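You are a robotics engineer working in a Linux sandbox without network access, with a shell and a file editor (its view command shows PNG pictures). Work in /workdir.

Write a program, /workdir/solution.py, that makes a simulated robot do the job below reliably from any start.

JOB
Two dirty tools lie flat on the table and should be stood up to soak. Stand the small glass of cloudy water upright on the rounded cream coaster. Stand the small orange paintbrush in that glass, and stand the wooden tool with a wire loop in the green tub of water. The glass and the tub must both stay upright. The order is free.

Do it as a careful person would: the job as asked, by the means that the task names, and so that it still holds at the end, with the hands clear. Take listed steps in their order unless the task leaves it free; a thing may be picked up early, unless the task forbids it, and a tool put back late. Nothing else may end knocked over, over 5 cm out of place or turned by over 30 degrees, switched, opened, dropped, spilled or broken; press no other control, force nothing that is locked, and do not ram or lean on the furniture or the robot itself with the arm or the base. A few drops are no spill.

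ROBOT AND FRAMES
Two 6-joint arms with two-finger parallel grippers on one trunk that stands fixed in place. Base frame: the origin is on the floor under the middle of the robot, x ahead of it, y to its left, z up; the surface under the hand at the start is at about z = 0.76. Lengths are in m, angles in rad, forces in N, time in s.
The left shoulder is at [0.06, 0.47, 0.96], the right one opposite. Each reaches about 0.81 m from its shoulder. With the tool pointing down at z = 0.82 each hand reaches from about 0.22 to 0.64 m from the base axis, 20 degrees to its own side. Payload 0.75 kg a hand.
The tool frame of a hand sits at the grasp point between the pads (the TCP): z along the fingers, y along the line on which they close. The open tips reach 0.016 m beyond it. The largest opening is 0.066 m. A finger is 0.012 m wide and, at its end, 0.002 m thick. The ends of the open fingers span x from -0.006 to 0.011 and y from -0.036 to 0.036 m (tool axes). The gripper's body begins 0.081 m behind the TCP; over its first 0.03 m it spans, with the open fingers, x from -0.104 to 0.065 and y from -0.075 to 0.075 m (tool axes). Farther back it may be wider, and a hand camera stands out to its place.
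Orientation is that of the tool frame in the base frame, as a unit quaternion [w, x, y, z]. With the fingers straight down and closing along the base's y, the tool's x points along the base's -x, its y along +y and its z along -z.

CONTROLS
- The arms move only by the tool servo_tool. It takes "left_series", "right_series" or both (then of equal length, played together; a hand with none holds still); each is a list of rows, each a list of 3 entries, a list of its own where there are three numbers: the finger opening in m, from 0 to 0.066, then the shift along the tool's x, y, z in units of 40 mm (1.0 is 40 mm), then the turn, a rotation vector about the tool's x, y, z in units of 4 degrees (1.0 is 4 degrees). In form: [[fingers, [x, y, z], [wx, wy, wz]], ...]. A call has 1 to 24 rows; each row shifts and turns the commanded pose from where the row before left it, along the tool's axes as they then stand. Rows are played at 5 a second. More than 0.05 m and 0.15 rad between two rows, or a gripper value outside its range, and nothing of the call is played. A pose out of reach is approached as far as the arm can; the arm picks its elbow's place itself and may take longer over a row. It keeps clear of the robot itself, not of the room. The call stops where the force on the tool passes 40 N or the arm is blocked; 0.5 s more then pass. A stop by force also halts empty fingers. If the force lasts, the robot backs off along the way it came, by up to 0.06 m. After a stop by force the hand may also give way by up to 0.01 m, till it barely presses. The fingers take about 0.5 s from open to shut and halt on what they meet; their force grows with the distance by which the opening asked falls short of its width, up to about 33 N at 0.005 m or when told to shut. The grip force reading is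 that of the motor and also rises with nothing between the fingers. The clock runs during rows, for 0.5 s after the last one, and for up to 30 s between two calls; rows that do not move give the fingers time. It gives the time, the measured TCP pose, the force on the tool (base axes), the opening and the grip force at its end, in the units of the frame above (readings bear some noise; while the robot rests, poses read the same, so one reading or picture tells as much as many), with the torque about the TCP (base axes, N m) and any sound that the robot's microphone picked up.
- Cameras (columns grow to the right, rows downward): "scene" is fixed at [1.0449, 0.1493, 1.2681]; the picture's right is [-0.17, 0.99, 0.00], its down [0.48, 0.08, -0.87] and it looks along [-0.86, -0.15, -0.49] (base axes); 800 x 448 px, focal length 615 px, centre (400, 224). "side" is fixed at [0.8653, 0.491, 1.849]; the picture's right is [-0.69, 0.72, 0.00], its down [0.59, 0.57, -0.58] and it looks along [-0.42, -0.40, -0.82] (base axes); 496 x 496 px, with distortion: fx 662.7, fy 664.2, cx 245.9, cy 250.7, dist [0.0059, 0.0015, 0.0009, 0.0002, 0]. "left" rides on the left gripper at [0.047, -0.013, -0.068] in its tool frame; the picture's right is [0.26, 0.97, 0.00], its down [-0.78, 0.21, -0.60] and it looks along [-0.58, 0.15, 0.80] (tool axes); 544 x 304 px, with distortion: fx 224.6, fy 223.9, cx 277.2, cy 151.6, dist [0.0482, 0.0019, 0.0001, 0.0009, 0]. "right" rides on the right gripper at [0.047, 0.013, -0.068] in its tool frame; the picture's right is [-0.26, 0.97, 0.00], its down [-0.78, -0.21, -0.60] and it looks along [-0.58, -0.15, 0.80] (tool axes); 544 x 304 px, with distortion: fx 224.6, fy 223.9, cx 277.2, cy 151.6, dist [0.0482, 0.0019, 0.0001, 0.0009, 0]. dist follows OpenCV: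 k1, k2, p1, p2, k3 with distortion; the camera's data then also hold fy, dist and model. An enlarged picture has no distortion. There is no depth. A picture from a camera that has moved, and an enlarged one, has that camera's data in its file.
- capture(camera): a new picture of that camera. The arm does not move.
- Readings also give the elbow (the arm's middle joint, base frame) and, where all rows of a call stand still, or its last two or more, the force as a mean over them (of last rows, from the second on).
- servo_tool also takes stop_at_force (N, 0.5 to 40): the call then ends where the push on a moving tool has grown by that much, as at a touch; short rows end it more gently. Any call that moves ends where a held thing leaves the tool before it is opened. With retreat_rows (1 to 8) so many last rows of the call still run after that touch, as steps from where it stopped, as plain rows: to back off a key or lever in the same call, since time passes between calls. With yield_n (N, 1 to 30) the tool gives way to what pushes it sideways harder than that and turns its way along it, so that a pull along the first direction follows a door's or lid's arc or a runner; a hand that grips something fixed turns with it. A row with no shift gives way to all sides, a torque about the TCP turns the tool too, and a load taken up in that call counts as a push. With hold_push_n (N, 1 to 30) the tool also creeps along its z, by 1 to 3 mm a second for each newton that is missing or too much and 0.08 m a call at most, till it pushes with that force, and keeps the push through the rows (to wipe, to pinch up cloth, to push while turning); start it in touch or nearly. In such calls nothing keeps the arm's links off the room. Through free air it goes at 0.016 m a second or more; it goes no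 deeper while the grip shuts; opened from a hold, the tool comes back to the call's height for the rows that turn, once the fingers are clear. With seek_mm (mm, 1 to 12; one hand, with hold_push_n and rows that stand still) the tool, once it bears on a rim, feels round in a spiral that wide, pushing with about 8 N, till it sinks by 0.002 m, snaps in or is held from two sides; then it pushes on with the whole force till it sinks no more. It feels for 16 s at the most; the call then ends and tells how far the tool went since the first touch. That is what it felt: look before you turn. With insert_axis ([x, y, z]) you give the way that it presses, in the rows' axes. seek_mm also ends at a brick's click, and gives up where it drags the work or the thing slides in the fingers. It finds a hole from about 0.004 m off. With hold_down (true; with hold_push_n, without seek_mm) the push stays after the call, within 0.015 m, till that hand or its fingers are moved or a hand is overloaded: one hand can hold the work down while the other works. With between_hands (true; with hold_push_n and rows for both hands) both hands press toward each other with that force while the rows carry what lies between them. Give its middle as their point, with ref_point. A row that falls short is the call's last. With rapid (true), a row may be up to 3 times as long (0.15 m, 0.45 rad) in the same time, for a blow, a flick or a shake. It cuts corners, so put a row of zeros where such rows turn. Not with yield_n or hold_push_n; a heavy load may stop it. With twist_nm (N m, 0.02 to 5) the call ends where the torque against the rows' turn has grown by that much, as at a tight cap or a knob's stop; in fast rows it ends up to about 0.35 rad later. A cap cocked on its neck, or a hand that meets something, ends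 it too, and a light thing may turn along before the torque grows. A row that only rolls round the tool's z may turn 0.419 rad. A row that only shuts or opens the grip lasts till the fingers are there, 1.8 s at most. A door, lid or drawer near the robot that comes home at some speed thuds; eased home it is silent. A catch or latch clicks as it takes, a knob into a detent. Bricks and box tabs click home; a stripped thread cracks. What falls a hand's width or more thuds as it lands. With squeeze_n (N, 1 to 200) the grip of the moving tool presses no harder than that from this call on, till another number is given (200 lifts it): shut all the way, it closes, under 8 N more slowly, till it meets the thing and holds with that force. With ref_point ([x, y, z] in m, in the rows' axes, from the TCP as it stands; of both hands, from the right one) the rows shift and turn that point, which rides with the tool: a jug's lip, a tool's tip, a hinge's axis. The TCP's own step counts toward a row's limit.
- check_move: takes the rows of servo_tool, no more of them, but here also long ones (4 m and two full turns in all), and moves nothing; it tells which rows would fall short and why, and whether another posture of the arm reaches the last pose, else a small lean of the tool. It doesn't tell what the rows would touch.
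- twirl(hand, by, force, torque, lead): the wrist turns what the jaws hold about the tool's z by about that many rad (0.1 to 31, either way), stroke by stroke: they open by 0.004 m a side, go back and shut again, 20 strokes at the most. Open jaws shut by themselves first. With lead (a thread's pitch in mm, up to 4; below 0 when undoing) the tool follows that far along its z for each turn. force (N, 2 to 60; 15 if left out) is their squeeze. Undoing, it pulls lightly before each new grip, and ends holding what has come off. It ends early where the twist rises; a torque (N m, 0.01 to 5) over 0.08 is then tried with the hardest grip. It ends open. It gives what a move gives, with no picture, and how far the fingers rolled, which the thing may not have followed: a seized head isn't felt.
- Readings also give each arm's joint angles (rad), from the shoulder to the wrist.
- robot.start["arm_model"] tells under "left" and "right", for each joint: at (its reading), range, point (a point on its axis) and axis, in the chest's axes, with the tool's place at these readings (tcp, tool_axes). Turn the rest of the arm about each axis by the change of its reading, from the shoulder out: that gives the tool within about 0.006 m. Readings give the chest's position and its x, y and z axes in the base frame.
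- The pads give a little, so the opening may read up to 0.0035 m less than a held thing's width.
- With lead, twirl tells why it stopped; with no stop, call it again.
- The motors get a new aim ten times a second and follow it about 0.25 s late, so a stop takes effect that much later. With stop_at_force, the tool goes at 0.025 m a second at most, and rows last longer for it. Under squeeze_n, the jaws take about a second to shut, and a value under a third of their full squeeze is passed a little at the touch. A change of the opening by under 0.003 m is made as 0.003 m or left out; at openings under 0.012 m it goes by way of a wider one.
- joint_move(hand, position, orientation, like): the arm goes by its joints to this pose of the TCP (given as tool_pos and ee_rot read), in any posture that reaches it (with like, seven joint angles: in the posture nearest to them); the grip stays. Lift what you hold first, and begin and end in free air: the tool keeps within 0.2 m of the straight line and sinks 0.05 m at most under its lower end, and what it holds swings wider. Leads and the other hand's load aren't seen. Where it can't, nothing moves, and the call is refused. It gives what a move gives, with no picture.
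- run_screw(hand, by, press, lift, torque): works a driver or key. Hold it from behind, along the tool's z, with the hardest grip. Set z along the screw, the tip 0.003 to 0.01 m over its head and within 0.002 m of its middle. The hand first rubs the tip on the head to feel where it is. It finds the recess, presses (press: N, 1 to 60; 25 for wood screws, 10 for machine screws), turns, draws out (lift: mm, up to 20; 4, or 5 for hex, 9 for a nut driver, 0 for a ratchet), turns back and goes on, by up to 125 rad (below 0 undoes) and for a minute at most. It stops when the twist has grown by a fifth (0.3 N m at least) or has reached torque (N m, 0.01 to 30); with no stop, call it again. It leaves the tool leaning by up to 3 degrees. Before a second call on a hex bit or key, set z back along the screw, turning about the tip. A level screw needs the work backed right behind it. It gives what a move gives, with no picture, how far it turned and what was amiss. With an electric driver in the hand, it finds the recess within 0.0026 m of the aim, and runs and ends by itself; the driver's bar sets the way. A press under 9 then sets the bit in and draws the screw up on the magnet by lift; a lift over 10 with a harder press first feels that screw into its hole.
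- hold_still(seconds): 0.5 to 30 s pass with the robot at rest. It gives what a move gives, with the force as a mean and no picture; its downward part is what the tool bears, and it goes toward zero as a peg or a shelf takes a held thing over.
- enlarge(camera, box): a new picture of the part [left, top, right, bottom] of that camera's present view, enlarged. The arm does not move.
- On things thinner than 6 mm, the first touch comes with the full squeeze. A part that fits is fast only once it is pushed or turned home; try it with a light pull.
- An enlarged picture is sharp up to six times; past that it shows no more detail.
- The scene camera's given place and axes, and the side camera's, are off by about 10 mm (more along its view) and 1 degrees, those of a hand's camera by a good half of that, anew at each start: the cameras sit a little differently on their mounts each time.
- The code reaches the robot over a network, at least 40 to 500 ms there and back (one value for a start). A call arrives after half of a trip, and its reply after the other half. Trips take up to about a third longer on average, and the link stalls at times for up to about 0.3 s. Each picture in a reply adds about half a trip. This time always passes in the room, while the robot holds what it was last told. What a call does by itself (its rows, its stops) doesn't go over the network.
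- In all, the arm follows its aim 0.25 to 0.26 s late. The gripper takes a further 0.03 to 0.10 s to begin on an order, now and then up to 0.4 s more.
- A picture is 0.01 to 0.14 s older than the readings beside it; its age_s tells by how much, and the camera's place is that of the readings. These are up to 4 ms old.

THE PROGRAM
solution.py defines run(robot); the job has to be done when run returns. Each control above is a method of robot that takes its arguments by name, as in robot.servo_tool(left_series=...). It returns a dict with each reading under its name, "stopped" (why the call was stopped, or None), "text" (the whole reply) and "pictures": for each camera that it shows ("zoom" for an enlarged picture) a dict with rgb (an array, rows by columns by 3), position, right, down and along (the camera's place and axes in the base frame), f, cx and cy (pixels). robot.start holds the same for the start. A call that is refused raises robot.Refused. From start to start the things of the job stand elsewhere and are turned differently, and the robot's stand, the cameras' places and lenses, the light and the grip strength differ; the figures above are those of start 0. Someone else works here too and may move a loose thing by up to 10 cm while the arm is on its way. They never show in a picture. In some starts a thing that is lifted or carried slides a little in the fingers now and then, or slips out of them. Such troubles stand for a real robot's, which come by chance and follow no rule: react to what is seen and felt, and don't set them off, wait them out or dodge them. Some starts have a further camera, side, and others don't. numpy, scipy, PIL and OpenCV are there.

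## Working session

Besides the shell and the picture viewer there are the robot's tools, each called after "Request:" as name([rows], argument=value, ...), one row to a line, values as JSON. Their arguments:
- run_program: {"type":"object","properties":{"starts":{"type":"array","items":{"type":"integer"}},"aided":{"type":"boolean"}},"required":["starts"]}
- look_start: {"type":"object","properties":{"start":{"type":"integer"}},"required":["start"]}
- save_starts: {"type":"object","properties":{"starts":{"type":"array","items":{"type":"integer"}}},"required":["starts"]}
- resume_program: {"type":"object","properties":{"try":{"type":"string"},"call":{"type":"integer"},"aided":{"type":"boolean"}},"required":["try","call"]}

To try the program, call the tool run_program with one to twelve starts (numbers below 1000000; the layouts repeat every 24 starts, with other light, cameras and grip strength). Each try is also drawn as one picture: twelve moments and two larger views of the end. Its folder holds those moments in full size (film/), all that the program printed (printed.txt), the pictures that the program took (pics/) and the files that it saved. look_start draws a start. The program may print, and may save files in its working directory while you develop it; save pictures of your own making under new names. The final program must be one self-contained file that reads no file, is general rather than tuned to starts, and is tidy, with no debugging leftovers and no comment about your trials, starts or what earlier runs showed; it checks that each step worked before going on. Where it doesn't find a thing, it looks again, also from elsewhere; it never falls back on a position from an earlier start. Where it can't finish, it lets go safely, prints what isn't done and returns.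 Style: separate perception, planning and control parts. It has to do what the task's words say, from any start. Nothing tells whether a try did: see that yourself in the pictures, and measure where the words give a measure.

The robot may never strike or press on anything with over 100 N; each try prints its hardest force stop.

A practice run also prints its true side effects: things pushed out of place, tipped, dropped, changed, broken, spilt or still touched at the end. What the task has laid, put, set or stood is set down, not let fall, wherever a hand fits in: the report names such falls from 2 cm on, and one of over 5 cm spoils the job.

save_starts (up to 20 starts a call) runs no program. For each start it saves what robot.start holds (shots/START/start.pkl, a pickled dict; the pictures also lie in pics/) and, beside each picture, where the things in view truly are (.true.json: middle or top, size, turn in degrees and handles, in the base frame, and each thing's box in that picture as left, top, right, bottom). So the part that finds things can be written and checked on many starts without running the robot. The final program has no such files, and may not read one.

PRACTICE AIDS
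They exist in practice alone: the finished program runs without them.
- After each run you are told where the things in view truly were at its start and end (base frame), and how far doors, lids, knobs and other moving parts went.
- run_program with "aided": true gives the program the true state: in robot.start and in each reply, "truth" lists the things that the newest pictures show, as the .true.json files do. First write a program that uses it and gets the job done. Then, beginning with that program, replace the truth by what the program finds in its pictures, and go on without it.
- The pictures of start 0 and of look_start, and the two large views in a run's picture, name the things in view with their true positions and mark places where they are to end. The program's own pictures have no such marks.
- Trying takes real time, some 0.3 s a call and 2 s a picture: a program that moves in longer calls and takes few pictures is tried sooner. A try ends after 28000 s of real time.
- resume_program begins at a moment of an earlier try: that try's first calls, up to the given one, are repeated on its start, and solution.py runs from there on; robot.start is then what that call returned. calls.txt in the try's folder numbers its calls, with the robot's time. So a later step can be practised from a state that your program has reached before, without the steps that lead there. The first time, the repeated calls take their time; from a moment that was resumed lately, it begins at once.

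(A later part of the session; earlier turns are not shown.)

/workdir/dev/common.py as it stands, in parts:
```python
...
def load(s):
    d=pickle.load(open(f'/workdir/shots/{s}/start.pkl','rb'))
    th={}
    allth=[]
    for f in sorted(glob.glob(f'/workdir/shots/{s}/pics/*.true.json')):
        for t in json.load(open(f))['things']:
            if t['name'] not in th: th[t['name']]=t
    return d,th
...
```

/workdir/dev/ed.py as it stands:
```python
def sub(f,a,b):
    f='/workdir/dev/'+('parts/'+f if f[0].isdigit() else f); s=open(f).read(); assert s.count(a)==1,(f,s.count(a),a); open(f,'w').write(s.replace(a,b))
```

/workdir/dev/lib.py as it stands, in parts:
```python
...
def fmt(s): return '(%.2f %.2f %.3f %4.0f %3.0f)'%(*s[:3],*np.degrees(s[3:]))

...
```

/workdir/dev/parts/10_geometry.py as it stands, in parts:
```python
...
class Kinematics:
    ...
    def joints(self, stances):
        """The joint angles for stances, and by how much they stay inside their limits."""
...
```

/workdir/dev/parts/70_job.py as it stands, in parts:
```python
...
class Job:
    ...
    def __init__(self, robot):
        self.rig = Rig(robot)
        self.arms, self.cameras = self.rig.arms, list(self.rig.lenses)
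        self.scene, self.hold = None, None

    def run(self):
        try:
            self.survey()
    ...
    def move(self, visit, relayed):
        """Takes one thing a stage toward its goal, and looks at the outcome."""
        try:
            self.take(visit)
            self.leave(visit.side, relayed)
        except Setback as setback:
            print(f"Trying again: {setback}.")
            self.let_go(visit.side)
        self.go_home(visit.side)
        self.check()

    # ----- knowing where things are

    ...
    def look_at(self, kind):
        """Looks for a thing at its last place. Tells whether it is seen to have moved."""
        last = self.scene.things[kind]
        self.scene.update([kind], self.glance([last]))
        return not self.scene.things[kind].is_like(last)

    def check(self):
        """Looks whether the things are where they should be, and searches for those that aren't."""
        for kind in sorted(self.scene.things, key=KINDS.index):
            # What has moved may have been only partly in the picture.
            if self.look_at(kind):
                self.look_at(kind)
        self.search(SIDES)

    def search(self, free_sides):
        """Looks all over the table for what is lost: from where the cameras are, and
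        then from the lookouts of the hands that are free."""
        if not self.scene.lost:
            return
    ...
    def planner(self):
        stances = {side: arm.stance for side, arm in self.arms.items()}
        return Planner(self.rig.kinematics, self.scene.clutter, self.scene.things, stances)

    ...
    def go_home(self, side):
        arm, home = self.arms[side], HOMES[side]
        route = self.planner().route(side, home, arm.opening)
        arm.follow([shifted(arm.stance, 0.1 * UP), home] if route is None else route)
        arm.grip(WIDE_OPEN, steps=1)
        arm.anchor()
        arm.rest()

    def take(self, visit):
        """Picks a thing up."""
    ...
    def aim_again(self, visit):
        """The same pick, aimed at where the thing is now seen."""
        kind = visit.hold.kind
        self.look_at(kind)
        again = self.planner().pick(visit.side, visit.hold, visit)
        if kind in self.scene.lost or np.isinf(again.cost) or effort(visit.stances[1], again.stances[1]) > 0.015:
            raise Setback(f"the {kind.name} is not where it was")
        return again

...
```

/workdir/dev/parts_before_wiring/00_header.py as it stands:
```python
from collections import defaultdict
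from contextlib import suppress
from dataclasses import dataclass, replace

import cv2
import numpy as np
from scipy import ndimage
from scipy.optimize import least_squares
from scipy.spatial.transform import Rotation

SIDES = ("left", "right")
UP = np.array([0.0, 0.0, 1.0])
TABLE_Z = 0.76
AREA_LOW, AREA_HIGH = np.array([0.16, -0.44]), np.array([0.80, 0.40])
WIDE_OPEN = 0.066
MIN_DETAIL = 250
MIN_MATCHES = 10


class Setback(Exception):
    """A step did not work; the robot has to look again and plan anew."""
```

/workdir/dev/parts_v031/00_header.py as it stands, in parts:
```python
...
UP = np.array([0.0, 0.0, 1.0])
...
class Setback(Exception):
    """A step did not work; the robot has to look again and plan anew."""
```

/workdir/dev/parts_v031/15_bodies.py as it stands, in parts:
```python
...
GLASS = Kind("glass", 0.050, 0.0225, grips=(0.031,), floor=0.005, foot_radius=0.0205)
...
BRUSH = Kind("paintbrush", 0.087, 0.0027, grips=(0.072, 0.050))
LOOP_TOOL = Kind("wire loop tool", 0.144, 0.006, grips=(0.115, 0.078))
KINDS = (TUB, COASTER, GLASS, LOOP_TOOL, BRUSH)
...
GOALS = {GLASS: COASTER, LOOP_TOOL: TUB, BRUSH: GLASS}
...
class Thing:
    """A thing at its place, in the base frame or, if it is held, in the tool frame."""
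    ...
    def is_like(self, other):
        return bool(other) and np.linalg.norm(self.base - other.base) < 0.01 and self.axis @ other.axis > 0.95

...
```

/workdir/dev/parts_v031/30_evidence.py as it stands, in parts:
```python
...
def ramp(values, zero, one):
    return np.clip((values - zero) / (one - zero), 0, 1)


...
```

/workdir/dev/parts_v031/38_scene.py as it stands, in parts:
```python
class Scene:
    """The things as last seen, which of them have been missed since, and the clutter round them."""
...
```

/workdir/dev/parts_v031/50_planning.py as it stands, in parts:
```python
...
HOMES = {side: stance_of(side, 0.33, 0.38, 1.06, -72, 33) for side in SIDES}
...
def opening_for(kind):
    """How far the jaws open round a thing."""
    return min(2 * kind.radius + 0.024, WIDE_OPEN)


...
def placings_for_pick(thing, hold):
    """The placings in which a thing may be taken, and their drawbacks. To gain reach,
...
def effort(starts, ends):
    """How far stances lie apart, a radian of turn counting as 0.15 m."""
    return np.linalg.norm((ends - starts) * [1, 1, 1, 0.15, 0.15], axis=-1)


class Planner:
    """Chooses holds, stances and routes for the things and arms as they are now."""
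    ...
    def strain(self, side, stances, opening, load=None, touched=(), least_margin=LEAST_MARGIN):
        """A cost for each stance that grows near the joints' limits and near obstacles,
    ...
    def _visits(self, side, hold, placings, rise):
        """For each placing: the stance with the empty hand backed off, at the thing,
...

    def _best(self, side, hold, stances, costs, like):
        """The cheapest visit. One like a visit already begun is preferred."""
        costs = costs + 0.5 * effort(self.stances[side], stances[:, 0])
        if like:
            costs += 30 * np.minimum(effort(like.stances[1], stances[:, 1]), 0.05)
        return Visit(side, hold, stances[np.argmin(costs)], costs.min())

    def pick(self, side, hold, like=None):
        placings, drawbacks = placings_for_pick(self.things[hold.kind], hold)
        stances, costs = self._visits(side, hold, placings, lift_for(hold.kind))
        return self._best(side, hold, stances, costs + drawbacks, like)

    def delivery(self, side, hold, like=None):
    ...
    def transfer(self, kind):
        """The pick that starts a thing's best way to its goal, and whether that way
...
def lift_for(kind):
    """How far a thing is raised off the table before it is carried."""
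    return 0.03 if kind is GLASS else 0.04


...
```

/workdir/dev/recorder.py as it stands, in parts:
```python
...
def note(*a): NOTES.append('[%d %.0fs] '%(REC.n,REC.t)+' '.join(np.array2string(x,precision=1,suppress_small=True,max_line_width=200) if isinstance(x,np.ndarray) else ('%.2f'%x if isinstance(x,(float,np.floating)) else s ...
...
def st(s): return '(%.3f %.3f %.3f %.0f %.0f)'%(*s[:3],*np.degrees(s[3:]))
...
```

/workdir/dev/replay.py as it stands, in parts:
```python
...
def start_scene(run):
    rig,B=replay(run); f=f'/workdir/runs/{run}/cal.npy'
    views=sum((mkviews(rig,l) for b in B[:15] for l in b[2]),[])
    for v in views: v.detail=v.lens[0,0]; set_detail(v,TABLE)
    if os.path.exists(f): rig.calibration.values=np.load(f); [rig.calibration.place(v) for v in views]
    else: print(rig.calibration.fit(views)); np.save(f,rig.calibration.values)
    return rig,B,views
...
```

```bash
cd /workdir; cat dev/parts/60_control.py; cat dev/recorder.py
```

```text
# =============================================================================
# Control
# =============================================================================

class Arm:
    """Moves one arm through true stances, allowing for its calibration and friction."""

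    # How far a joint's aim must lead it, against friction and weight, to move it toward larger or smaller angles.
    LEAD_UP = np.array([0.003, -0.004, 0.002, 0.004, 0.003, 0.006])
    LEAD_DOWN = np.array([-0.003, -0.041, -0.014, -0.005, -0.006, -0.003])
    SPARE_LEAD = (LEAD_UP - LEAD_DOWN) / 3 + 0.01
    ROWS_PER_CALL = 24

    def __init__(self, rig, side):
        self.rig, self.side = rig, side
        self.kinematics = rig.kinematics[side]
        self.opening = WIDE_OPEN
        self.aim = self.slack

    @property
    def readings(self):
        return np.array(self.rig.reply[f"{self.side}_joint angles"])[Kinematics.REAL_JOINTS]

    @property
    def slack(self):
        """The aim at which the joints pull neither way."""
        return self.readings + (self.LEAD_UP + self.LEAD_DOWN) / 2

    @property
    def pose(self):
        return self.rig.calibration.tool_pose(self.side, self.readings)

    @property
    def stance(self):
        pose = self.pose
        azimuth = np.arctan2(-pose[0, 1], pose[1, 1])
        tilt = np.arctan2(pose[:3, 2] @ heading(azimuth), -pose[2, 2])
        return self.kinematics.unwound([*pose[:3, 3], azimuth, tilt])

    @property
    def width(self):
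        return self.rig.reply[f"{self.side}_gripper_width"]

    @property
    def support(self):
        """The upward force on the hand, with the joints' friction in it."""
        return self.rig.reply[f"{self.side}_ft_force"][2]

    def follow(self, route, pace=1.0, opening=None):
        """Goes through the stances of `route` in turn, easing in and out."""
        self.opening = self.opening if opening is None else opening
        corners = np.array([self.stance, *self.kinematics.unwound(route)])
        legs = np.diff(corners, axis=0)
        rows = np.maximum(np.linalg.norm(legs[:, :3], axis=1) / 0.022,
                          np.linalg.norm(legs[:, 3:], axis=1) / 0.085) / pace
        reached = np.r_[0, np.cumsum(rows + 1e-9)]
        calls = int(np.ceil(reached[-1] / (self.ROWS_PER_CALL - 4)))
        length = reached[-1] / calls
        count = int(np.ceil(length)) + (3 if length > 2 else 1)
        speeds = np.minimum(np.minimum(np.arange(count) + 1, count - np.arange(count)), 2.5)
        for call in range(calls):
            marks = length * (call + np.cumsum(speeds) / speeds.sum())
            stances = np.stack([np.interp(marks, reached, column) for column in corners.T], 1)
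            self._play(self._aims(stances))

    def settle(self, stance, tolerance=0.002):
        """Corrects what friction left of the way to `stance`."""
        for _ in range(3):
            if np.linalg.norm(self.pose[:3, 3] - stance[:3]) < tolerance:
                return
            self._play(self._aims([stance]) * 2)

    def touch_down(self, stance):
        """Goes to just over `stance`, and on down by small steps until the hand or its load bears lightly."""
        self.follow([shifted(stance, 0.008 * UP)], pace=0.4)
        heights, free = [], 4.0
        for _ in range(20):
            now = self.stance
            heights.append(now[2] - stance[2])
            stalled = len(heights) > 3 and heights[-4] - heights[-1] < 0.0004
            bearing = self.support > free + (4 if heights[-1] < 0.005 else 10)
            if bearing or heights[-1] < (0.002 if stalled else -0.006):
                break
            if heights[-1] > 0.004:
                free = np.clip(self.support, free, 7.0)
            wanted = (now + stance) / 2
            wanted[2] = now[2] - 0.0015
            self._play(self._aims([wanted]))
        if heights[-1] > 0.006:
            raise Setback(f"the {self.side} hand bears on something before it is down")
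        self.rest(share=0.5)

    def rest(self, share=1.0):
        """Takes the pull, or a share of it, off the joints, so that the arm doesn't creep or press on."""
        self._play([self.aim + share * (self.slack - self.aim)])

    def anchor(self):
        """Gives the arm its aim as an absolute pose, in free air. Rows only add to the
        aim, and at the start or after a stop it is not exactly known."""
        pose = self.kinematics.pose(self.aim)
        orientation = np.roll(Rotation.from_matrix(pose[:3, :3]).as_quat(), 1)
        with suppress(Setback):
            self._send("joint_move", self.aim, hand=self.side, position=pose[:3, 3].tolist(),
                       orientation=orientation.tolist(), like=self.rig.reply[f"{self.side}_joint angles"])

    def grip(self, opening, steps):
        """Moves the jaws gently to an opening, and gives them time to get there. If a
        fingertip catches on the table, the arm gives way and the jaws go on from there."""
        self.opening = opening
        for _ in range(3):
            openings = np.r_[np.linspace(self.width, opening, steps + 1)[1:], opening, opening]
            with suppress(Setback):
                return self._play([self.aim] * len(openings), openings)
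        raise Setback(f"the {self.side} jaws are stuck")

    def _aims(self, stances):
        """Joint aims that bring the tool to each stance despite the joints' friction."""
        at, aims = self.readings, []
        lead = self.aim - at
        for wanted in self.rig.calibration.readings_for(self.side, stances):
            up, down = wanted - at > 0.0008, wanted - at < -0.0008
            lead = np.where(up, np.maximum(lead, self.LEAD_UP), lead)
            lead = np.where(down, np.minimum(lead, self.LEAD_DOWN), lead)
            lead = np.clip(lead, self.LEAD_DOWN - self.SPARE_LEAD, self.LEAD_UP + self.SPARE_LEAD)
            at = np.where(up | down, wanted, at)
            aims.append(wanted + lead)
        return aims

    def _rows(self, start, end, opening):
        """The row from one aim to the next, or several where that is too far for one."""
        step = pose_change(np.eye(4), np.linalg.inv(self.kinematics.pose(start)) @ self.kinematics.pose(end))
        if np.linalg.norm(step[:3]) > 0.04 or np.linalg.norm(step[3:]) > 0.12:
            middle = (start + end) / 2
            return self._rows(start, middle, opening) + self._rows(middle, end, opening)
        return [[float(opening), (step[:3] / 0.04).tolist(), (np.degrees(step[3:]) / 4).tolist()]]

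    def _play(self, aims, openings=None):
        openings = np.full(len(aims), self.opening) if openings is None else openings.clip(0, WIDE_OPEN)
        rows = [row for leg in zip([self.aim, *aims], aims, openings) for row in self._rows(*leg)]
        for first in range(0, len(rows), self.ROWS_PER_CALL):
            self._send("servo_tool", aims[-1], **{f"{self.side}_series": rows[first:first + self.ROWS_PER_CALL]})

    def _send(self, control, aim, **arguments):
        reply = self.rig.reply = self.rig.call(control, **arguments)
        self.aim = self.slack if reply["stopped"] else aim
        if reply["stopped"]:
            raise Setback(f"the {self.side} arm stopped: {reply['stopped']}")


class Rig:
    """The robot: its two arms, its cameras and their calibration."""

    def __init__(self, robot):
        self.robot, self.reply = robot, robot.start
        self.lenses = robot.start["pictures"]
        self.kinematics = {side: Kinematics(robot.start["arm_model"][side], robot.start["chest position"])
                           for side in SIDES}
        self.calibration = Calibration(self.kinematics, self.lenses)
        self.arms = {side: Arm(self, side) for side in SIDES}
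        self.mounts = {side: np.linalg.inv(self.arms[side].pose) @ told_pose(self.lenses[side]) for side in SIDES}

    def call(self, control, **arguments):
        try:
            return getattr(self.robot, control)(**arguments)
        except self.robot.Refused as refusal:
            raise Setback(f"a call was refused: {refusal}") from None

    def look(self, cameras, points, detail):
        """A view from each camera that can see some of the points, enlarged to about
        `detail` pixels per metre."""
        joints = {side: arm.readings for side, arm in self.arms.items()}
        openings = {side: arm.width for side, arm in self.arms.items()}
        views = []
        for camera in cameras:
            lens = self.lenses[camera]
            told = (self.kinematics[camera].pose(joints[camera]) @ self.mounts[camera]
                    if camera in SIDES else told_pose(lens))
            to_camera = np.linalg.inv(self.calibration.camera_pose(camera, told, joints))
            boxes, depth = zoom_boxes(lens, carry(to_camera, points), detail)
            tiles = [self.call("enlarge", camera=camera, box=box)["pictures"]["zoom"] for box in boxes]
            if tiles:
                views.append(View(camera, tiles, depth, joints, openings))
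                self.calibration.place(views[-1])
        return views
import pickle as _pickle, time as _time, traceback as _tb
NAMES={'small glass':GLASS,'round clay coaster':COASTER,'small paintbrush':BRUSH,'wire loop tool':LOOP_TOOL,'clay reclaim tub':TUB}
class REC:
    truth={}; looks=[]; events=[]; n=0; t=0; job=None; trace=[]; fits=[]; on=False
NOTES=[]
def note(*a): NOTES.append('[%d %.0fs] '%(REC.n,REC.t)+' '.join(np.array2string(x,precision=1,suppress_small=True,max_line_width=200) if isinstance(x,np.ndarray) else ('%.2f'%x if isinstance(x,(float,np.floating)) else str(x)) for x in a))
def dump(name,x): _pickle.dump(x,open(name,'wb'))
class Recorder:
    def __init__(s,robot):
        s.robot=robot; s.start=robot.start; s.Refused=robot.Refused; s.see(robot.start)
        if 'left' not in s.start['pictures'] or 'right' not in s.start['pictures'] or 'scene' not in s.start['pictures']:
            pics={}
            for c in ('scene','right','left','side'):
                with suppress(Exception): pics[c]=robot.capture(camera=c)['pictures'][c]
            s.start['pictures']=pics
    def see(s,r):
        for t in r.get('truth',[]):
            old=REC.truth.get(t['name'])
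            held=REC.job and (REC.job.hold and NAMES.get(t['name']) is REC.job.hold.kind)
            if old and 'centre' in t and t['name'] not in('used paper towel','lid') and not held and np.linalg.norm(np.subtract(old['centre'],t['centre']))>0.004: note('MOVED',t['name'],(np.subtract(t['centre'],old['centre']))*1e3,'since',old['n'])
            REC.truth[t['name']]=dict(t,n=REC.n)
            if t['name'] in NAMES: REC.trace.append((REC.n,REC.t,t))
    def __getattr__(s,name):
        def f(**k):
            r=getattr(s.robot,name)(**k); REC.n+=1; REC.t=r.get('time',REC.t); s.see(r)
            if r.get('stopped'): note('STOPPED',r['stopped'])
            if name!='enlarge':
                REC.events.append((REC.n,name,k,{a:b for a,b in r.items() if a not in('pictures','truth')}))
                for a in r:
                    if 'sound' in a or 'heard' in a or 'short' in a: note(a,r[a])
            return r
        return f
_vinit=View.__init__
def _vi(self,camera,tiles,depth,joints,openings):
    _vinit(self,camera,tiles,depth,joints,openings)
    self.raw=dict(depth=depth,camera=camera,told=self.told,joints=joints,openings=openings,pics=[(cv2.imencode('.jpg',t['rgb'][...,2::-1],[1,97,cv2.IMWRITE_JPEG_SAMPLING_FACTOR,cv2.IMWRITE_JPEG_SAMPLING_FACTOR_444])[1],lens_matrix(t['f'],t['cx'],t['cy'])) for t in tiles])
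View.__init__=_vi
def pack(views):
    for v in views: v.raw['pose']=v.pose
    return [v.raw for v in views]
def tup(t): return None if t is None else (t.kind.name,t.base.copy(),t.axis.copy())
def true_thing(kind):
    t=[REC.truth.get(n) for n,k in NAMES.items() if k is kind][0]
    if t is None: return None
    c=np.array(t['centre'])
    if kind in TOOLS:
        el=np.radians(np.arange(0,90,0.25)); ext=np.ptp(t['foot_top_z']); w=t['size'][2]; tilt=np.radians(t['tilt'] if t['tilt']<=90 else 180-t['tilt'])
        roll=np.arccos(np.clip(np.cos(tilt)/np.cos(el),0,1)); model=kind.length*np.sin(el)+(w*np.cos(roll)+t['size'][1]*np.sin(roll))*np.cos(el)
        up=np.sin(el[np.argmin(abs(model-ext)+1e3*(el>tilt+0.01))]); up=0 if up<0.03 else up
        ax=-heading(np.radians(t['yaw']))*np.sqrt(1-up*up)+up*UP
        if not up and c[2]<TABLE_Z+kind.radius+0.002: c[2]=TABLE_Z+kind.radius
        return Thing(kind,c-ax*kind.length/2,ax)
    return Thing(kind,np.r_[c[:2],t['foot_top_z'][0]],UP)
def record(what,views,**k): REC.looks.append(dict(what=what,n=REC.n,views=pack(views),truth=dict(REC.truth),**k))
def ang(a,b): return np.degrees(np.arccos(np.clip(a.axis@b.axis,-1,1)))
_cert=Finder.certainty
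def _c(self,thing):
    c=_cert(self,thing); REC.fits.append((c,thing)); return c
Finder.certainty=_c
_find,_fih=find,find_in_hand
def versus(f):
    t=true_thing(f.kind)
    return ['err',(f.middle-t.middle)*1e3,ang(f,t)] if t else []
def find(kind,views,things,anywhere=False):
    REC.fits=[]; f=_find(kind,views,things,anywhere); last=things.get(kind)
    cert=[c for c,x in REC.fits if x is f][0] if f else max([c for c,x in REC.fits],default=0.)
    record('find',views,kind=kind.name,anywhere=anywhere,things=[tup(x) for x in things.values()],found=tup(f),cert=cert)
    note('L%d'%(len(REC.looks)-1),'wide' if anywhere else 'near',kind.name[:5],'nv',len(views),'cert',cert,*((['shift',(f.middle-last.middle)*1e3] if last else ['at',f.middle*1e3])+versus(f) if f else ['NONE']))
    return f
def find_in_hand(hold,pose,views,anywhere=False):
    REC.fits=[]; h=_fih(hold,pose,views,anywhere); record('hand',views,hold=tup(hold),tool=pose,found=tup(h),cert=REC.fits[-1][0],anywhere=anywhere)
    note('L%d'%(len(REC.looks)-1),'handW' if anywhere else 'hand',hold.kind.name[:5],'nv',len(views),'cert',REC.fits[-1][0],*(['shift',(h.middle-hold.middle)*1e3,ang(h,hold)]+versus(h.carried(pose)) if h else ['NONE']))
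    return h
def spy(cls,name,before=None,after=None):
    old=getattr(cls,name)
    def f(self,*a,**k):
        if before: before(self,*a,**k)
        r=old(self,*a,**k)
        if after: after(self,r,*a,**k)
        return r
    setattr(cls,name,f)
def st(s): return '(%.3f %.3f %.3f %.0f %.0f)'%(*s[:3],*np.degrees(s[3:]))
spy(Calibration,'fit',after=lambda s,r,v:note('fit',{c:r.count(c) for c in r}))
spy(Job,'move',before=lambda s,v,rel:note('MOVE',v.hold.kind.name[:5],v.side,'relayed' if rel else '','cost',v.cost,st(v.stances[1]),'grip %.3f'%(-v.hold.base@v.hold.axis)))
spy(Job,'lower',before=lambda s,side,at,t:note('lower',st(at),'lean',np.degrees(np.arccos((stance_axes(at)@s.hold.axis)[2]))),after=lambda s,r,side,at,t:note('lowered',r,'off',(s.arms[side].stance-at)[:3]*1e3,'fz',s.arms[side].support))
spy(Job,'let_go',before=lambda s,side:note('LET_GO',_tb.format_exc().strip().split('\n')[-1]))
spy(Arm,'grip',after=lambda s,r,o,steps:o==0 and note('gripped w',s.width*1e3,'fz',s.support))
spy(Arm,'touch_down',after=lambda s,r,at:note('touched',(s.stance-at)[:3]*1e3,'fz',s.support))
def run(robot):
    job=None
    try:
        job=REC.job=Job(Recorder(robot)); job.run()
    except Exception: print(_tb.format_exc()[-900:])
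    finally:
        note('end',[(n[6:11],t['tilt']) for n,t in REC.truth.items() if n in NAMES]); open('notes.txt','w').write('\n'.join(NOTES)+'\n')
        dump('data.pkl',dict(looks=REC.looks,start=dict(robot.start),values=job.rig.calibration.values,events=REC.events,trace=REC.trace))
```

```bash
cd /workdir/dev; cat build.sh; ls ../runs | tail -15; ls ../runs/* -d | tail -3; cat ../runs/*044*281*/printed.txt 2>/dev/null | head -30
```

```text
#!/bin/bash
# build.sh [extra files]: parts + extras -> solution.py
cd /workdir/dev; python3 - "$@" <<'P'
import sys,glob
open('/workdir/solution.py','w').write('\n\n\n'.join(open(f).read().strip('\n') for f in sorted(glob.glob('parts/*.py'))+sys.argv[1:])+'\n')
P
python3 -m py_compile /workdir/solution.py; rm -rf /workdir/__pycache__
python3 check.py
039_start132
039_start161
039_start272
044_start1005
044_start1017
044_start1041
044_start1044
044_start1054
044_start1065
044_start276
044_start277
044_start278
044_start279
044_start280
044_start281
../runs/044_start279
../runs/044_start280
../runs/044_start281
Trying again: the paintbrush is not where it was.
Trying again: the left arm stopped: stopped in row 5 (left hand): the held thing left the tool; the commanded pose is now the measured one.
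Trying again: the wire loop tool is not where it was.
Trying again: the wire loop tool is not where it was.
Trying again: the wire loop tool is not where it was.
Trying again: the wire loop tool is not where it was.
Trying again: the wire loop tool is not where it was.
Trying again: the wire loop tool is not where it was.
Trying again: the wire loop tool is not where it was.
Trying again: the wire loop tool is not where it was.
Trying again: the wire loop tool is not where it was.
Trying again: the wire loop tool is not where it was.
Not done: the wire loop tool was not seen standing on or in the tub.
Not done: the paintbrush was not seen standing on or in the glass.
```

```bash
cd /workdir/dev; cp -r parts parts_v044; cat > why.py <<'P'
_pick=Planner.pick
def _p(self,side,hold,like=None):
    v=_pick(self,side,hold,like)
    if like:
        placings,drawbacks=placings_for_pick(self.things[hold.kind],hold)
        stances,costs=self._visits(side,hold,placings,lift_for(hold.kind))
        i=np.argmin(effort(like.stances[1],stances[:,1]))
        note('AGAIN same',st(stances[i,1]),'eff %.4f'%effort(like.stances[1],stances[i,1]),'cost',costs[i],'margins',100*self.kinematics[side].joints(stances[i])[1],
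             'strains',[round(float(self.strain(side,stances[i:i+1,k],opening_for(hold.kind),l,[hold.kind])[0]),2) for k,l in ((0,None),(1,None),(2,hold))],'chosen',st(v.stances[1]),v.cost)
    return v
Planner.pick=_p
P
./build.sh recorder.py why.py
```

```text
unused: ['_time']
```

Request:
run_program(starts=[281], aided=true)

```text
start 281: the program ran to its end; ended at 625 s after 448 calls; force stops 0; side effects: none; picture: runs/046_start281/film.png
truly, at the start (base frame, m): small glass middle [0.622, -0.121, 0.785], turned -141.0 degrees; round clay coaster middle [0.329, -0.055, 0.764], turned -112.0 degrees; small paintbrush middle [0.517, -0.132, 0.762], turned -115.0 degrees; wire loop tool middle [0.514, -0.261, 0.766], turned -86.0 degrees; clay reclaim tub middle [0.557, 0.116, 0.793], turned 65.0 degrees; clear plastic film middle [0.388, 0.101, 0.773], its own corners [[0.304, 0.171, 0.76], [0.291, 0.051, 0.76], [0.472, 0.031, 0.76], [0.486, 0.148, 0.76]], 99% lying open; clear parts tray middle [0.386, 0.095, 0.769], turned -90.0 degrees; instruction leaflet middle [0.377, 0.089, 0.76], its own corners [[0.288, 0.147, 0.76], [0.308, 0.009, 0.76], [0.466, 0.032, 0.76], [0.446, 0.17, 0.76]], 100% lying open; used paper towel middle [0.344, 0.297, 0.765], its own corners [[0.296, 0.328, 0.763], [0.341, 0.24, 0.765], [0.392, 0.266, 0.763], [0.347, 0.354, 0.764]], 100% lying open; used paper towel middle [0.334, 0.321, 0.77], its own corners [[0.289, 0.383, 0.769], [0.352, 0.245, 0.768], [0.379, 0.259, 0.771], [0.316, 0.397, 0.771]], 90% lying open; lid middle [0.672, 0.109, 0.88], turned -96.0 degrees; clay mould tube middle [0.521, 0.295, 0.784], turned -90.0 degrees; wheel speed dial middle [0.412, 0.381, 0.799], turned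 to 0.0 degrees (shut 0.0, open 180.0); vase shaping guide middle [0.366, 0.367, 0.767], turned -90.0 degrees
truly, at the end (base frame, m): small glass middle [0.33, -0.053, 0.793], turned -156.0 degrees; round clay coaster middle [0.329, -0.055, 0.764], turned -112.0 degrees; small paintbrush middle [0.324, -0.044, 0.81], turned -62.0 degrees; wire loop tool middle [0.576, 0.121, 0.813], turned -168.0 degrees; clay reclaim tub middle [0.557, 0.116, 0.793], turned 65.0 degrees; wheel head middle [0.408, 0.446, 0.841], turned -90.0 degrees; splash pan middle [0.408, 0.446, 0.827], turned -79.0 degrees; wheel speed dial middle [0.412, 0.381, 0.799], turned to 0.0 degrees (shut 0.0, open 180.0); mini pottery wheel middle [0.408, 0.446, 0.796], turned -79.0 degrees; cardboard box middle [0.426, 0.386, 0.801], turned -71.0 degrees; used paper towel middle [0.334, 0.321, 0.77], its own corners [[0.289, 0.383, 0.769], [0.352, 0.245, 0.768], [0.379, 0.259, 0.771], [0.316, 0.397, 0.771]], 90% lying open; vase shaping guide middle [0.366, 0.367, 0.767], turned -90.0 degrees; bowl shaping guide middle [0.381, 0.382, 0.767], turned -90.0 degrees; clay comb middle [0.34, 0.444, 0.764], turned -90.0 degrees; smeared foil scrap middle [0.291, 0.429, 0.764], its own corners [[0.269, 0.457, 0.763], [0.275, 0.397, 0.763], [0.313, 0.401, 0.763], [0.307, 0.461, 0.763]], 100% lying open; used paper towel middle [0.344, 0.297, 0.765], its own corners [[0.296, 0.328, 0.763], [0.341, 0.24, 0.765], [0.392, 0.266, 0.763], [0.347, 0.354, 0.764]], 100% lying open
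truly, parts that move: wheel speed dial turns from 0 (shut) to 180 (open) degrees: 0 at the start, 0 to 0 on the way, 0 at the end; wheel spindle turns from 0 (shut) to 360 (open) degrees: -0 at the start, -0 to -0 on the way, -0 at the end
Trying again: the wire loop tool is not where it was.
```

```bash
cd /workdir/runs/044_start281; grep -n -i -E "joint_move|stopped|left the" calls.txt | cut -c1-170 | head -30; wc -l calls.txt; head -3 calls.txt | cut -c1-200
```

```text
2:2 5.9 s joint_move
5:5 13.0 s joint_move
154:154 253.0 s joint_move
186:186 295.2 s joint_move
254:254 396.5 s joint_move
309:309 481.1 s joint_move
346:346 539.6 s joint_move
379:379 594.2 s joint_move
412:412 649.0 s joint_move
451:451 710.5 s joint_move
484:484 761.0 s joint_move
517:517 810.0 s joint_move
550:550 858.8 s joint_move
583:583 907.7 s joint_move
622:622 962.4 s joint_move
655:655 1012.2 s joint_move
676 calls.txt
1 4.8 s servo_tool
2 5.9 s joint_move
3 7.0 s servo_tool
```

```bash
cd /workdir/runs/044_start281; sed -n 300,350p calls.txt | tr '\n' ';'; ls; ls pics | head -5; ls pics | wc -l
```

```text
300 457.3 s enlarge;301 457.9 s enlarge;302 458.5 s enlarge;303 462.1 s servo_tool;304 464.7 s servo_tool;305 467.4 s servo_tool;306 472.3 s servo_tool;307 477.3 s servo_tool;308 480.0 s servo_tool;309 481.1 s joint_move;310 482.2 s servo_tool;311 482.6 s enlarge;312 483.3 s enlarge;313 483.9 s enlarge;314 484.6 s enlarge;315 485.6 s enlarge;316 486.2 s enlarge;317 486.8 s enlarge;318 487.5 s enlarge;319 488.6 s enlarge;320 489.3 s enlarge;321 489.9 s enlarge;322 490.5 s enlarge;323 491.6 s enlarge;324 492.2 s enlarge;325 492.8 s enlarge;326 493.5 s enlarge;327 495.0 s enlarge;328 495.6 s enlarge;329 496.3 s enlarge;330 496.9 s enlarge;331 498.4 s enlarge;332 499.1 s enlarge;333 499.7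 s enlarge;334 500.3 s enlarge;335 514.6 s servo_tool;336 519.5 s servo_tool;337 520.8 s servo_tool;338 521.2 s enlarge;339 521.9 s enlarge;340 522.5 s enlarge;341 523.1 s enlarge;342 526.8 s servo_tool;343 531.4 s servo_tool;344 535.9 s servo_tool;345 538.4 s servo_tool;346 539.6 s joint_move;347 540.7 s servo_tool;348 541.1 s enlarge;349 541.8 s enlarge;350 542.4 s enlarge;cal.npy
calls.txt
film
film.png
pics
printed.txt
solution.py
000_left.json
000_left.png
000_right.json
000_right.png
000_scene.json
900
```

Request:
resume_program(try="044_start281", call=347, aided=true)

```text
start 281: the program ran to its end; ended at 1163 s after 458 calls; force stops 0; side effects: none; picture: runs/047_start281/film.png
truly, at the start (base frame, m): small glass middle [0.622, -0.121, 0.785], turned -141.0 degrees; round clay coaster middle [0.329, -0.055, 0.764], turned -112.0 degrees; small paintbrush middle [0.517, -0.132, 0.762], turned -115.0 degrees; wire loop tool middle [0.514, -0.261, 0.766], turned -86.0 degrees; clay reclaim tub middle [0.557, 0.116, 0.793], turned 65.0 degrees; clear plastic film middle [0.388, 0.101, 0.773], its own corners [[0.304, 0.171, 0.76], [0.291, 0.051, 0.76], [0.472, 0.031, 0.76], [0.486, 0.148, 0.76]], 99% lying open; clear parts tray middle [0.386, 0.095, 0.769], turned -90.0 degrees; instruction leaflet middle [0.377, 0.089, 0.76], its own corners [[0.288, 0.147, 0.76], [0.308, 0.009, 0.76], [0.466, 0.032, 0.76], [0.446, 0.17, 0.76]], 100% lying open; used paper towel middle [0.344, 0.297, 0.765], its own corners [[0.296, 0.328, 0.763], [0.341, 0.24, 0.765], [0.392, 0.266, 0.763], [0.347, 0.354, 0.764]], 100% lying open; used paper towel middle [0.334, 0.321, 0.77], its own corners [[0.289, 0.383, 0.769], [0.352, 0.245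, 0.768], [0.379, 0.259, 0.771], [0.316, 0.397, 0.771]], 90% lying open; lid middle [0.672, 0.109, 0.88], turned -96.0 degrees; clay mould tube middle [0.521, 0.295, 0.784], turned -90.0 degrees; wheel speed dial middle [0.412, 0.381, 0.799], turned to 0.0 degrees (shut 0.0, open 180.0); vase shaping guide middle [0.366, 0.367, 0.767], turned -90.0 degrees
truly, at the end (base frame, m): small glass middle [0.332, -0.053, 0.793], turned -160.0 degrees; round clay coaster middle [0.329, -0.055, 0.764], turned -112.0 degrees; small paintbrush middle [0.331, -0.043, 0.81], turned -80.0 degrees; wire loop tool middle [0.578, 0.116, 0.815], turned -180.0 degrees; clay reclaim tub middle [0.557, 0.116, 0.793], turned 65.0 degrees; wheel head middle [0.408, 0.446, 0.841], turned -90.0 degrees; splash pan middle [0.408, 0.446, 0.827], turned -79.0 degrees; mini pottery wheel middle [0.408, 0.446, 0.796], turned -79.0 degrees; cardboard box middle [0.426, 0.386, 0.801], turned -71.0 degrees; vase shaping guide middle [0.366, 0.367, 0.767], turned -90.0 degrees; used paper towel middle [0.334, 0.321, 0.77], its own corners [[0.289, 0.383, 0.769], [0.352, 0.245, 0.768], [0.379, 0.259, 0.771], [0.316, 0.397, 0.771]], 90% lying open; bowl shaping guide middle [0.381, 0.382, 0.767], turned -90.0 degrees; smeared foil scrap middle [0.291, 0.429, 0.764], its own corners [[0.269, 0.457, 0.763], [0.275, 0.397, 0.763], [0.313, 0.401, 0.763], [0.307, 0.461, 0.763]], 100% lying open; used paper towel middle [0.344, 0.297, 0.765], its own corners [[0.296, 0.328, 0.763], [0.341, 0.24, 0.765], [0.392, 0.266, 0.763], [0.347, 0.354, 0.764]], 100% lying open; clay lump middle [0.571, 0.474, 0.86]; clay press cap middle [0.596, 0.383, 0.848], turned -71.0 degrees
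truly, parts that move: wheel speed dial turns from 0 (shut) to 180 (open) degrees: 0 at the start, 0 to 0 on the way, 0 at the end; wheel spindle turns from 0 (shut) to 360 (open) degrees: -0 at the start, -0 to -0 on the way, -0 at the end
Trying again: the left arm stopped: stopped in row 7 (left hand): the held thing left the tool; the commanded pose is now the measured one.
```

```bash
cd /workdir/runs/047_start281; grep -E "MOVE |AGAIN|LET_GO|touched|gripped" notes.txt | cut -c1-220
```

```text
[102 678s] MOVE wire  left relayed cost 2.75 (0.266 0.023 0.777 -110 -8) grip 0.077
[109 713s] AGAIN same (0.265 0.023 0.777 -111 -8) eff 0.0008 cost 0.05 margins [51.2 43.4 50.3] strains [0.0, 0.04, 0.0] chosen (0.265 0.023 0.777 -111 -8) 0.07
[115 720s] AGAIN same (0.266 0.024 0.777 -110 -8) eff 0.0015 cost 0.06 margins [51.5 43.6 50.6] strains [0.0, 0.05, 0.0] chosen (0.266 0.024 0.777 -110 -8) 0.12
[122 731s] touched [ 0.2 -1.4  0.3] fz 3.90
[123 734s] gripped w 10.50 fz 7.30
[143 759s] touched [ 1.7 -1.  -0.1] fz 6.70
[169 775s] MOVE wire  left  cost 0.83 (0.262 0.075 0.777 91 -8) grip 0.116
[176 806s] AGAIN same (0.263 0.076 0.777 90 -8) eff 0.0015 cost 0.08 margins [48.  46.7 47.5] strains [0.0, 0.07, 0.0] chosen (0.263 0.076 0.777 90 -8) 0.12
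[182 812s] AGAIN same (0.263 0.077 0.777 90 -8) eff 0.0007 cost 0.09 margins [48.2 46.6 47.7] strains [0.0, 0.08, 0.0] chosen (0.263 0.077 0.777 90 -8) 0.13
[191 826s] touched [ 1.  -0.3 -0.3] fz 5.80
[192 828s] gripped w 10.50 fz 5.60
[198 837s] LET_GO <run_path>.Setback: the left arm stopped: stopped in row 7 (left hand): the held thing left the tool; the commanded pose is now the measured one
[245 857s] MOVE wire  left  cost 1.60 (0.232 0.103 0.777 -46 -8) grip 0.114
[251 895s] AGAIN same (0.233 0.101 0.777 -47 -8) eff 0.0031 cost 0.25 margins [74.3 64.3 72.8] strains [0.0, 0.25, 0.0] chosen (0.233 0.101 0.777 -47 -8) 0.35
[257 901s] AGAIN same (0.235 0.100 0.777 -48 -8) eff 0.0038 cost 0.16 margins [73.8 63.9 72.3] strains [0.0, 0.15, 0.0] chosen (0.235 0.100 0.777 -48 -8) 0.29
[265 914s] touched [ 1.  -0.8 -0. ] fz 3.20
[266 916s] gripped w 10.50 fz 2.20
[320 972s] MOVE paint right relayed cost 4.19 (0.595 -0.136 0.777 82 24) grip 0.044
[327 1000s] AGAIN same (0.594 -0.137 0.777 81 24) eff 0.0017 cost 0.87 margins [28.7 13.4 19.5] strains [0.03, 0.71, 0.33] chosen (0.594 -0.137 0.777 81 24) 0.92
[333 1007s] AGAIN same (0.594 -0.136 0.777 80 24) eff 0.0035 cost 0.79 margins [29.7 14.3 20.5] strains [0.02, 0.64, 0.29] chosen (0.594 -0.136 0.777 80 24) 0.91
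[340 1018s] touched [ 1.4 -0.2  1.4] fz 3.90
[341 1021s] gripped w 4.00 fz 5.50
[365 1055s] touched [ 3.3  2.2 -0.5] fz 5.10
[391 1068s] MOVE paint right  cost 0.93 (0.504 -0.182 0.777 89 -8) grip 0.074
[397 1090s] AGAIN same (0.503 -0.183 0.777 90 -8) eff 0.0038 cost 0.01 margins [39.6 32.6 39. ] strains [0.0, 0.0, 0.0] chosen (0.503 -0.183 0.777 90 -8) 0.12
[403 1096s] AGAIN same (0.502 -0.181 0.777 92 -8) eff 0.0057 cost 0.01 margins [39.7 32.6 39. ] strains [0.0, 0.0, 0.0] chosen (0.502 -0.181 0.777 92 -8) 0.20
[409 1107s] touched [-0.6 -0.3 -2. ] fz 6.70
[410 1110s] gripped w 4.00 fz 4.10
```

```bash
cd /workdir/dev; cat t9.py | head -60; cat parts/10_geometry.py | head -80
```

```text
from replay import *
rig,B,views=start_scene('044_start281'); S=Scene(views)
def upd(kinds,look,op=None): S.update(kinds,mkviews(rig,look,openings=op))
S.things[GLASS]=Thing(GLASS,S.things[COASTER].at(0.008),UP); S.things[LOOP_TOOL]=Thing(LOOP_TOOL,np.array([0.29,0.085,0.766]),heading(np.radians(-113.))); S.things[BRUSH]=Thing(BRUSH,np.array([0.6,-0.1,0.762]),heading(np.radians(-100.)))
for b in (31,33):
    for k,l in zip(KINDS,B[b][2][-5:]): upd([k],l)
def show(t): return '%s %.1f'%((t.middle*1e3).round(1),np.degrees(np.arctan2(t.axis[1],t.axis[0])))
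for b in (33,35,37):
    for k,l in zip(KINDS,B[b][2][-5:]): upd([k],l)
    P=Planner(rig.kinematics,S.clutter,S.things,HOMES); v,rel=P.transfer(LOOP_TOOL)
    print(b,show(S.things[LOOP_TOOL]),S.lost,v.side,rel,round(v.cost,2),fmt(v.stances[1]),'grip',round(-v.hold.base@v.hold.axis,3),'pickcost',round(P.pick(v.side,v.hold).cost,2))
    upd([LOOP_TOOL],B[b+1][2][0],dict(left=0.036,right=0.066))
    P=Planner(rig.kinematics,S.clutter,S.things,dict(HOMES,**{v.side:v.stances[0]})); a=P.pick(v.side,v.hold,v)
    print('   hover',[c[0] for c in B[b+1][2][0]],show(S.things[LOOP_TOOL]),S.lost,round(a.cost,2),fmt(a.stances[1]),effort(v.stances[1],a.stances[1]).round(4))
import pickle; pickle.dump((S.clutter.__dict__,{k.name:(t.base,t.axis) for k,t in S.things.items()}),open('s281.pkl','wb'))
# =============================================================================
# Geometry
# =============================================================================

def rigid(rotation, position):
    """A 4x4 pose from a rotation matrix and a position."""
    pose = np.eye(4)
    pose[:3, :3], pose[:3, 3] = rotation, position
    return pose


def carry(pose, points):
    """Points given in the frame `pose`, expressed in its parent frame."""
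    return np.asarray(points) @ pose[:3, :3].T + pose[:3, 3]


def nudged(pose, change):
    """`pose` shifted by change[:3] and turned about its own origin by change[3:]."""
    return rigid(cv2.Rodrigues(np.array(change[3:6], float))[0] @ pose[:3, :3],
                 pose[:3, 3] + change[:3])


def pose_change(old, new):
    """The inverse of `nudged`: the shift and rotation vector from old to new."""
    turn = Rotation.from_matrix(new[:3, :3] @ old[:3, :3].T).as_rotvec()
    return np.r_[new[:3, 3] - old[:3, 3], turn]


def unit(vectors):
    return vectors / np.linalg.norm(vectors, axis=-1, keepdims=True)


def heading(angle):
    """Level unit vectors for angles about the base's z."""
    return np.stack([np.cos(angle), np.sin(angle), np.zeros_like(angle)], -1)


def leaning(azimuth, lean):
    """Unit vectors that lean from upright toward an azimuth."""
    return heading(azimuth) * np.sin(lean)[..., None] + UP * np.cos(lean)[..., None]


def wrap(angle):
    return (angle + np.pi) % (2 * np.pi) - np.pi


def ring(radius, height, count):
    return radius * heading(np.arange(count) * 2 * np.pi / count) + [0, 0, height]


def lattice(*axes):
    """Every combination of the values along the given axes, one to a row."""
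    return np.stack(np.meshgrid(*axes, indexing="ij"), -1).reshape(-1, len(axes))


def padded(points, margin):
    """Points whose convex hull is larger by about `margin` all round."""
    return (points[:, None] + margin * np.r_[np.eye(3), -np.eye(3)]).reshape(-1, 3)


class Sheet:
    """A pixel grid laid on a plane in space."""

    def __init__(self, origin, col_axis, row_axis, size, step):
        self.origin, self.step = np.array(origin, float), step
        self.axes = np.array([col_axis, row_axis], float)
        self.size = tuple(int(round(side / step)) for side in size)

    @classmethod
    def level(cls, low, high, z, step):
        """The level rectangle between two corners; columns along x, rows along y."""
        return cls([low[0], low[1], z], [1, 0, 0], [0, 1, 0], np.subtract(high, low)[:2], step)

    def points(self, pixels):
        return self.origin + self.step * np.asarray(pixels) @ self.axes

    def pixels(self, points):
        return (np.asarray(points) - self.origin) @ self.axes.T / self.step

    def grid(self):
```

```bash
cd /workdir/dev; grep -n -A6 "def is_like" parts/*.py; grep -n -A4 "^def ramp" parts/*.py; sed -n 1,200p parts/00_header.py; grep -n "\.pick(\|transfer(" *.py parts/*.py | grep -v "^[a-z][0-9]" 
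```

```text
parts/15_bodies.py:56:    def is_like(self, other):
parts/15_bodies.py-57-        return bool(other) and np.linalg.norm(self.base - other.base) < 0.01 and self.axis @ other.axis > 0.95
parts/15_bodies.py-58-
parts/15_bodies.py-59-    def carried(self, pose):
parts/15_bodies.py-60-        return Thing(self.kind, carry(pose, self.base), pose[:3, :3] @ self.axis)
parts/15_bodies.py-61-
parts/15_bodies.py-62-    def distance(self, points):
parts/30_evidence.py:5:def ramp(values, zero, one):
parts/30_evidence.py-6-    return np.clip((values - zero) / (one - zero), 0, 1)
parts/30_evidence.py-7-
parts/30_evidence.py-8-
parts/30_evidence.py-9-def tints_of(views):
"""Stands the glass on the coaster, the paintbrush in the glass and the loop tool in the tub.

The robot first looks at the table from many sides. The table's speckle gives it the
errors of its joints and cameras and shows where clutter stands, and models of the five
things are fitted to the pictures. Then it moves one thing at a time: it plans a hold
that suits both the pick and the delivery, looks again before it grips, while it carries
and before it lets go, and checks the whole scene after every move.
"""

from contextlib import suppress
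from dataclasses import dataclass, replace

import cv2
import numpy as np
from scipy import ndimage
from scipy.optimize import least_squares
from scipy.spatial.transform import Rotation

SIDES = ("left", "right")
UP = np.array([0.0, 0.0, 1.0])
TABLE_Z = 0.76
AREA_LOW, AREA_HIGH = np.array([0.16, -0.44]), np.array([0.80, 0.40])
WIDE_OPEN = 0.066


class Setback(Exception):
    """A step did not work; the robot has to look again and plan anew."""
parts/50_planning.py:215:    def transfer(self, kind):
parts/50_planning.py:221:                visit = self.pick(side, hold)
parts/70_job.py:142:            visit, relayed = self.planner().transfer(kind)
parts/70_job.py:196:        again = self.planner().pick(visit.side, visit.hold, visit)
```

```bash
cd /workdir/dev; python3 - <<'P'
from ed import sub
sub('50_planning.py','''    def _best(self, side, hold, stances, costs, like):
''','''    def _best(self, side, hold, stances, costs, like=None):
''')
sub('50_planning.py','''    def pick(self, side, hold, like=None):
        placings, drawbacks = placings_for_pick(self.things[hold.kind], hold)
        stances, costs = self._visits(side, hold, placings, lift_for(hold.kind))
        return self._best(side, hold, stances, costs + drawbacks, like)
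''','''    def pick(self, side, hold, misses=()):
        """The easiest visit that takes a thing in this hold, unlike those that came to nothing."""
        placings, drawbacks = placings_for_pick(self.things[hold.kind], hold)
        stances, costs = self._visits(side, hold, placings, lift_for(hold.kind))
        for miss in misses:
            costs += 2 * (miss.side == side) * ramp(effort(miss.stances[1], stances[:, 1]), 0.06, 0.02)
        return self._best(side, hold, stances, costs + drawbacks)

    def same_pick(self, visit):
        """A pick already begun, aimed at where the thing is now. None if it is not possible there."""
        side, hold = visit.side, visit.hold
        placings, _ = placings_for_pick(self.things[hold.kind], hold)
        stances, costs = self._visits(side, hold, placings, lift_for(hold.kind))
        alike = np.isfinite(costs) & (effort(visit.stances[1], stances[:, 1]) < 0.015)
        return self._best(side, hold, stances[alike], costs[alike]) if alike.any() else None
''')
sub('50_planning.py','''    def transfer(self, kind):
''','''    def transfer(self, kind, misses):
''')
sub('50_planning.py','''                visit = self.pick(side, hold)
''','''                visit = self.pick(side, hold, misses)
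''')
sub('70_job.py','''        self.scene, self.hold = None, None

''','''        self.scene, self.hold = None, None
        self.misses = {kind: [] for kind in GOALS}      # the picks that left a thing where it still is

''')
sub('70_job.py','''        try:
            self.take(visit)
''','''        kind = visit.hold.kind
        before = self.scene.things[kind]
        try:
            self.take(visit)
''')
sub('70_job.py','''        self.go_home(visit.side)
        self.check()
''','''        self.go_home(visit.side)
        self.check()
        self.misses[kind] = self.misses[kind] + [visit] if self.scene.things[kind].is_like(before) else []
''')
sub('70_job.py','''self.planner().transfer(kind)''','''self.planner().transfer(kind, self.misses[kind])''')
sub('70_job.py','''        self.look_at(kind)
        again = self.planner().pick(visit.side, visit.hold, visit)
        if kind in self.scene.lost or np.isinf(again.cost) or effort(visit.stances[1], again.stances[1]) > 0.015:
            raise Setback(f"the {kind.name} is not where it was")
        return again
''','''        self.look_at(kind)
        if kind in self.scene.lost:
            raise Setback(f"the {kind.name} is not where it was")
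        again = self.planner().same_pick(visit)
        if not again:
            raise Setback(f"the {kind.name} cannot be taken as planned where it now is")
        return again
''')
P
cat > t10.py <<'P'
from replay import *
import pickle
rig,B,views=start_scene('044_start281'); S=Scene(views)
cl,th=pickle.load(open('s281.pkl','rb'))
for k in KINDS: S.things[k]=Thing(k,*th[k.name])
for kind in (LOOP_TOOL,BRUSH,GLASS):
    misses=[]
    if kind is GLASS: S.things[GLASS]=Thing(GLASS,np.array([0.622,-0.121,0.76]),UP)
    for i in range(6):
        P=Planner(rig.kinematics,S.clutter,S.things,HOMES); v,rel=P.transfer(kind,misses)
        if not v: print('none'); break
        a=P.same_pick(v)
        print(kind.name,v.side,rel,round(v.cost,2),fmt(v.stances[1]),'grip',round(-v.hold.base@v.hold.axis,3),'same',effort(a.stances[1],v.stances[1]))
        misses.append(v)
P
./build.sh; export OMP_NUM_THREADS=1 OPENBLAS_NUM_THREADS=1; time python3 t10.py
```

```text
wire loop tool left True 2.99 (0.27 0.03 0.777 -111  -8) grip 0.077 same 0.0
wire loop tool right True 3.02 (0.27 0.03 0.777   69   8) grip 0.077 same 0.0
wire loop tool left True 3.04 (0.27 0.03 0.777   69   8) grip 0.077 same 0.0
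wire loop tool left True 3.41 (0.27 0.03 0.777 -111  16) grip 0.081 same 0.0
wire loop tool left True 3.32 (0.27 0.03 0.777   69 -16) grip 0.081 same 0.0
wire loop tool left False 3.7 (0.28 0.06 0.777   52  -8) grip 0.116 same 0.0
paintbrush right True 4.11 (0.59 -0.14 0.777   81  24) grip 0.044 same 0.0
paintbrush right True 4.23 (0.59 -0.14 0.777  -99 -24) grip 0.044 same 0.0
paintbrush right True 4.86 (0.59 -0.13 0.777   47  24) grip 0.044 same 0.0
paintbrush right True 5.02 (0.59 -0.13 0.777 -133 -24) grip 0.044 same 0.0
paintbrush right True 5.5 (0.59 -0.14 0.775   64  40) grip 0.039 same 0.0
paintbrush right True 5.53 (0.59 -0.13 0.777   64  16) grip 0.046 same 0.0
glass right False 1.19 (0.62 -0.12 0.796   15  32) grip 0.036 same 0.0
glass right False 1.57 (0.62 -0.12 0.796   45  32) grip 0.036 same 0.0
glass right False 1.73 (0.62 -0.12 0.795    0  53) grip 0.035 same 0.0
glass right False 2.04 (0.62 -0.13 0.795   60  53) grip 0.035 same 0.0
glass right False 2.46 (0.62 -0.12 0.796   75  32) grip 0.036 same 0.0
glass right False 2.47 (0.62 -0.12 0.796  -15  39) grip 0.036 same 0.0
real	0m51.664s
user	0m51.126s
sys	0m0.381s
```

```bash
cd /workdir/dev; cat > force_miss.py <<'P'
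_same=Planner.same_pick; _COUNT={}
def _s(self,visit):
    k=visit.hold.kind.name; _COUNT[k]=_COUNT.get(k,0)+1
    return None if _COUNT[k]<=2 else _same(self,visit)
Planner.same_pick=_s
P
./build.sh recorder.py force_miss.py
```

```text
unused: ['_time']
```

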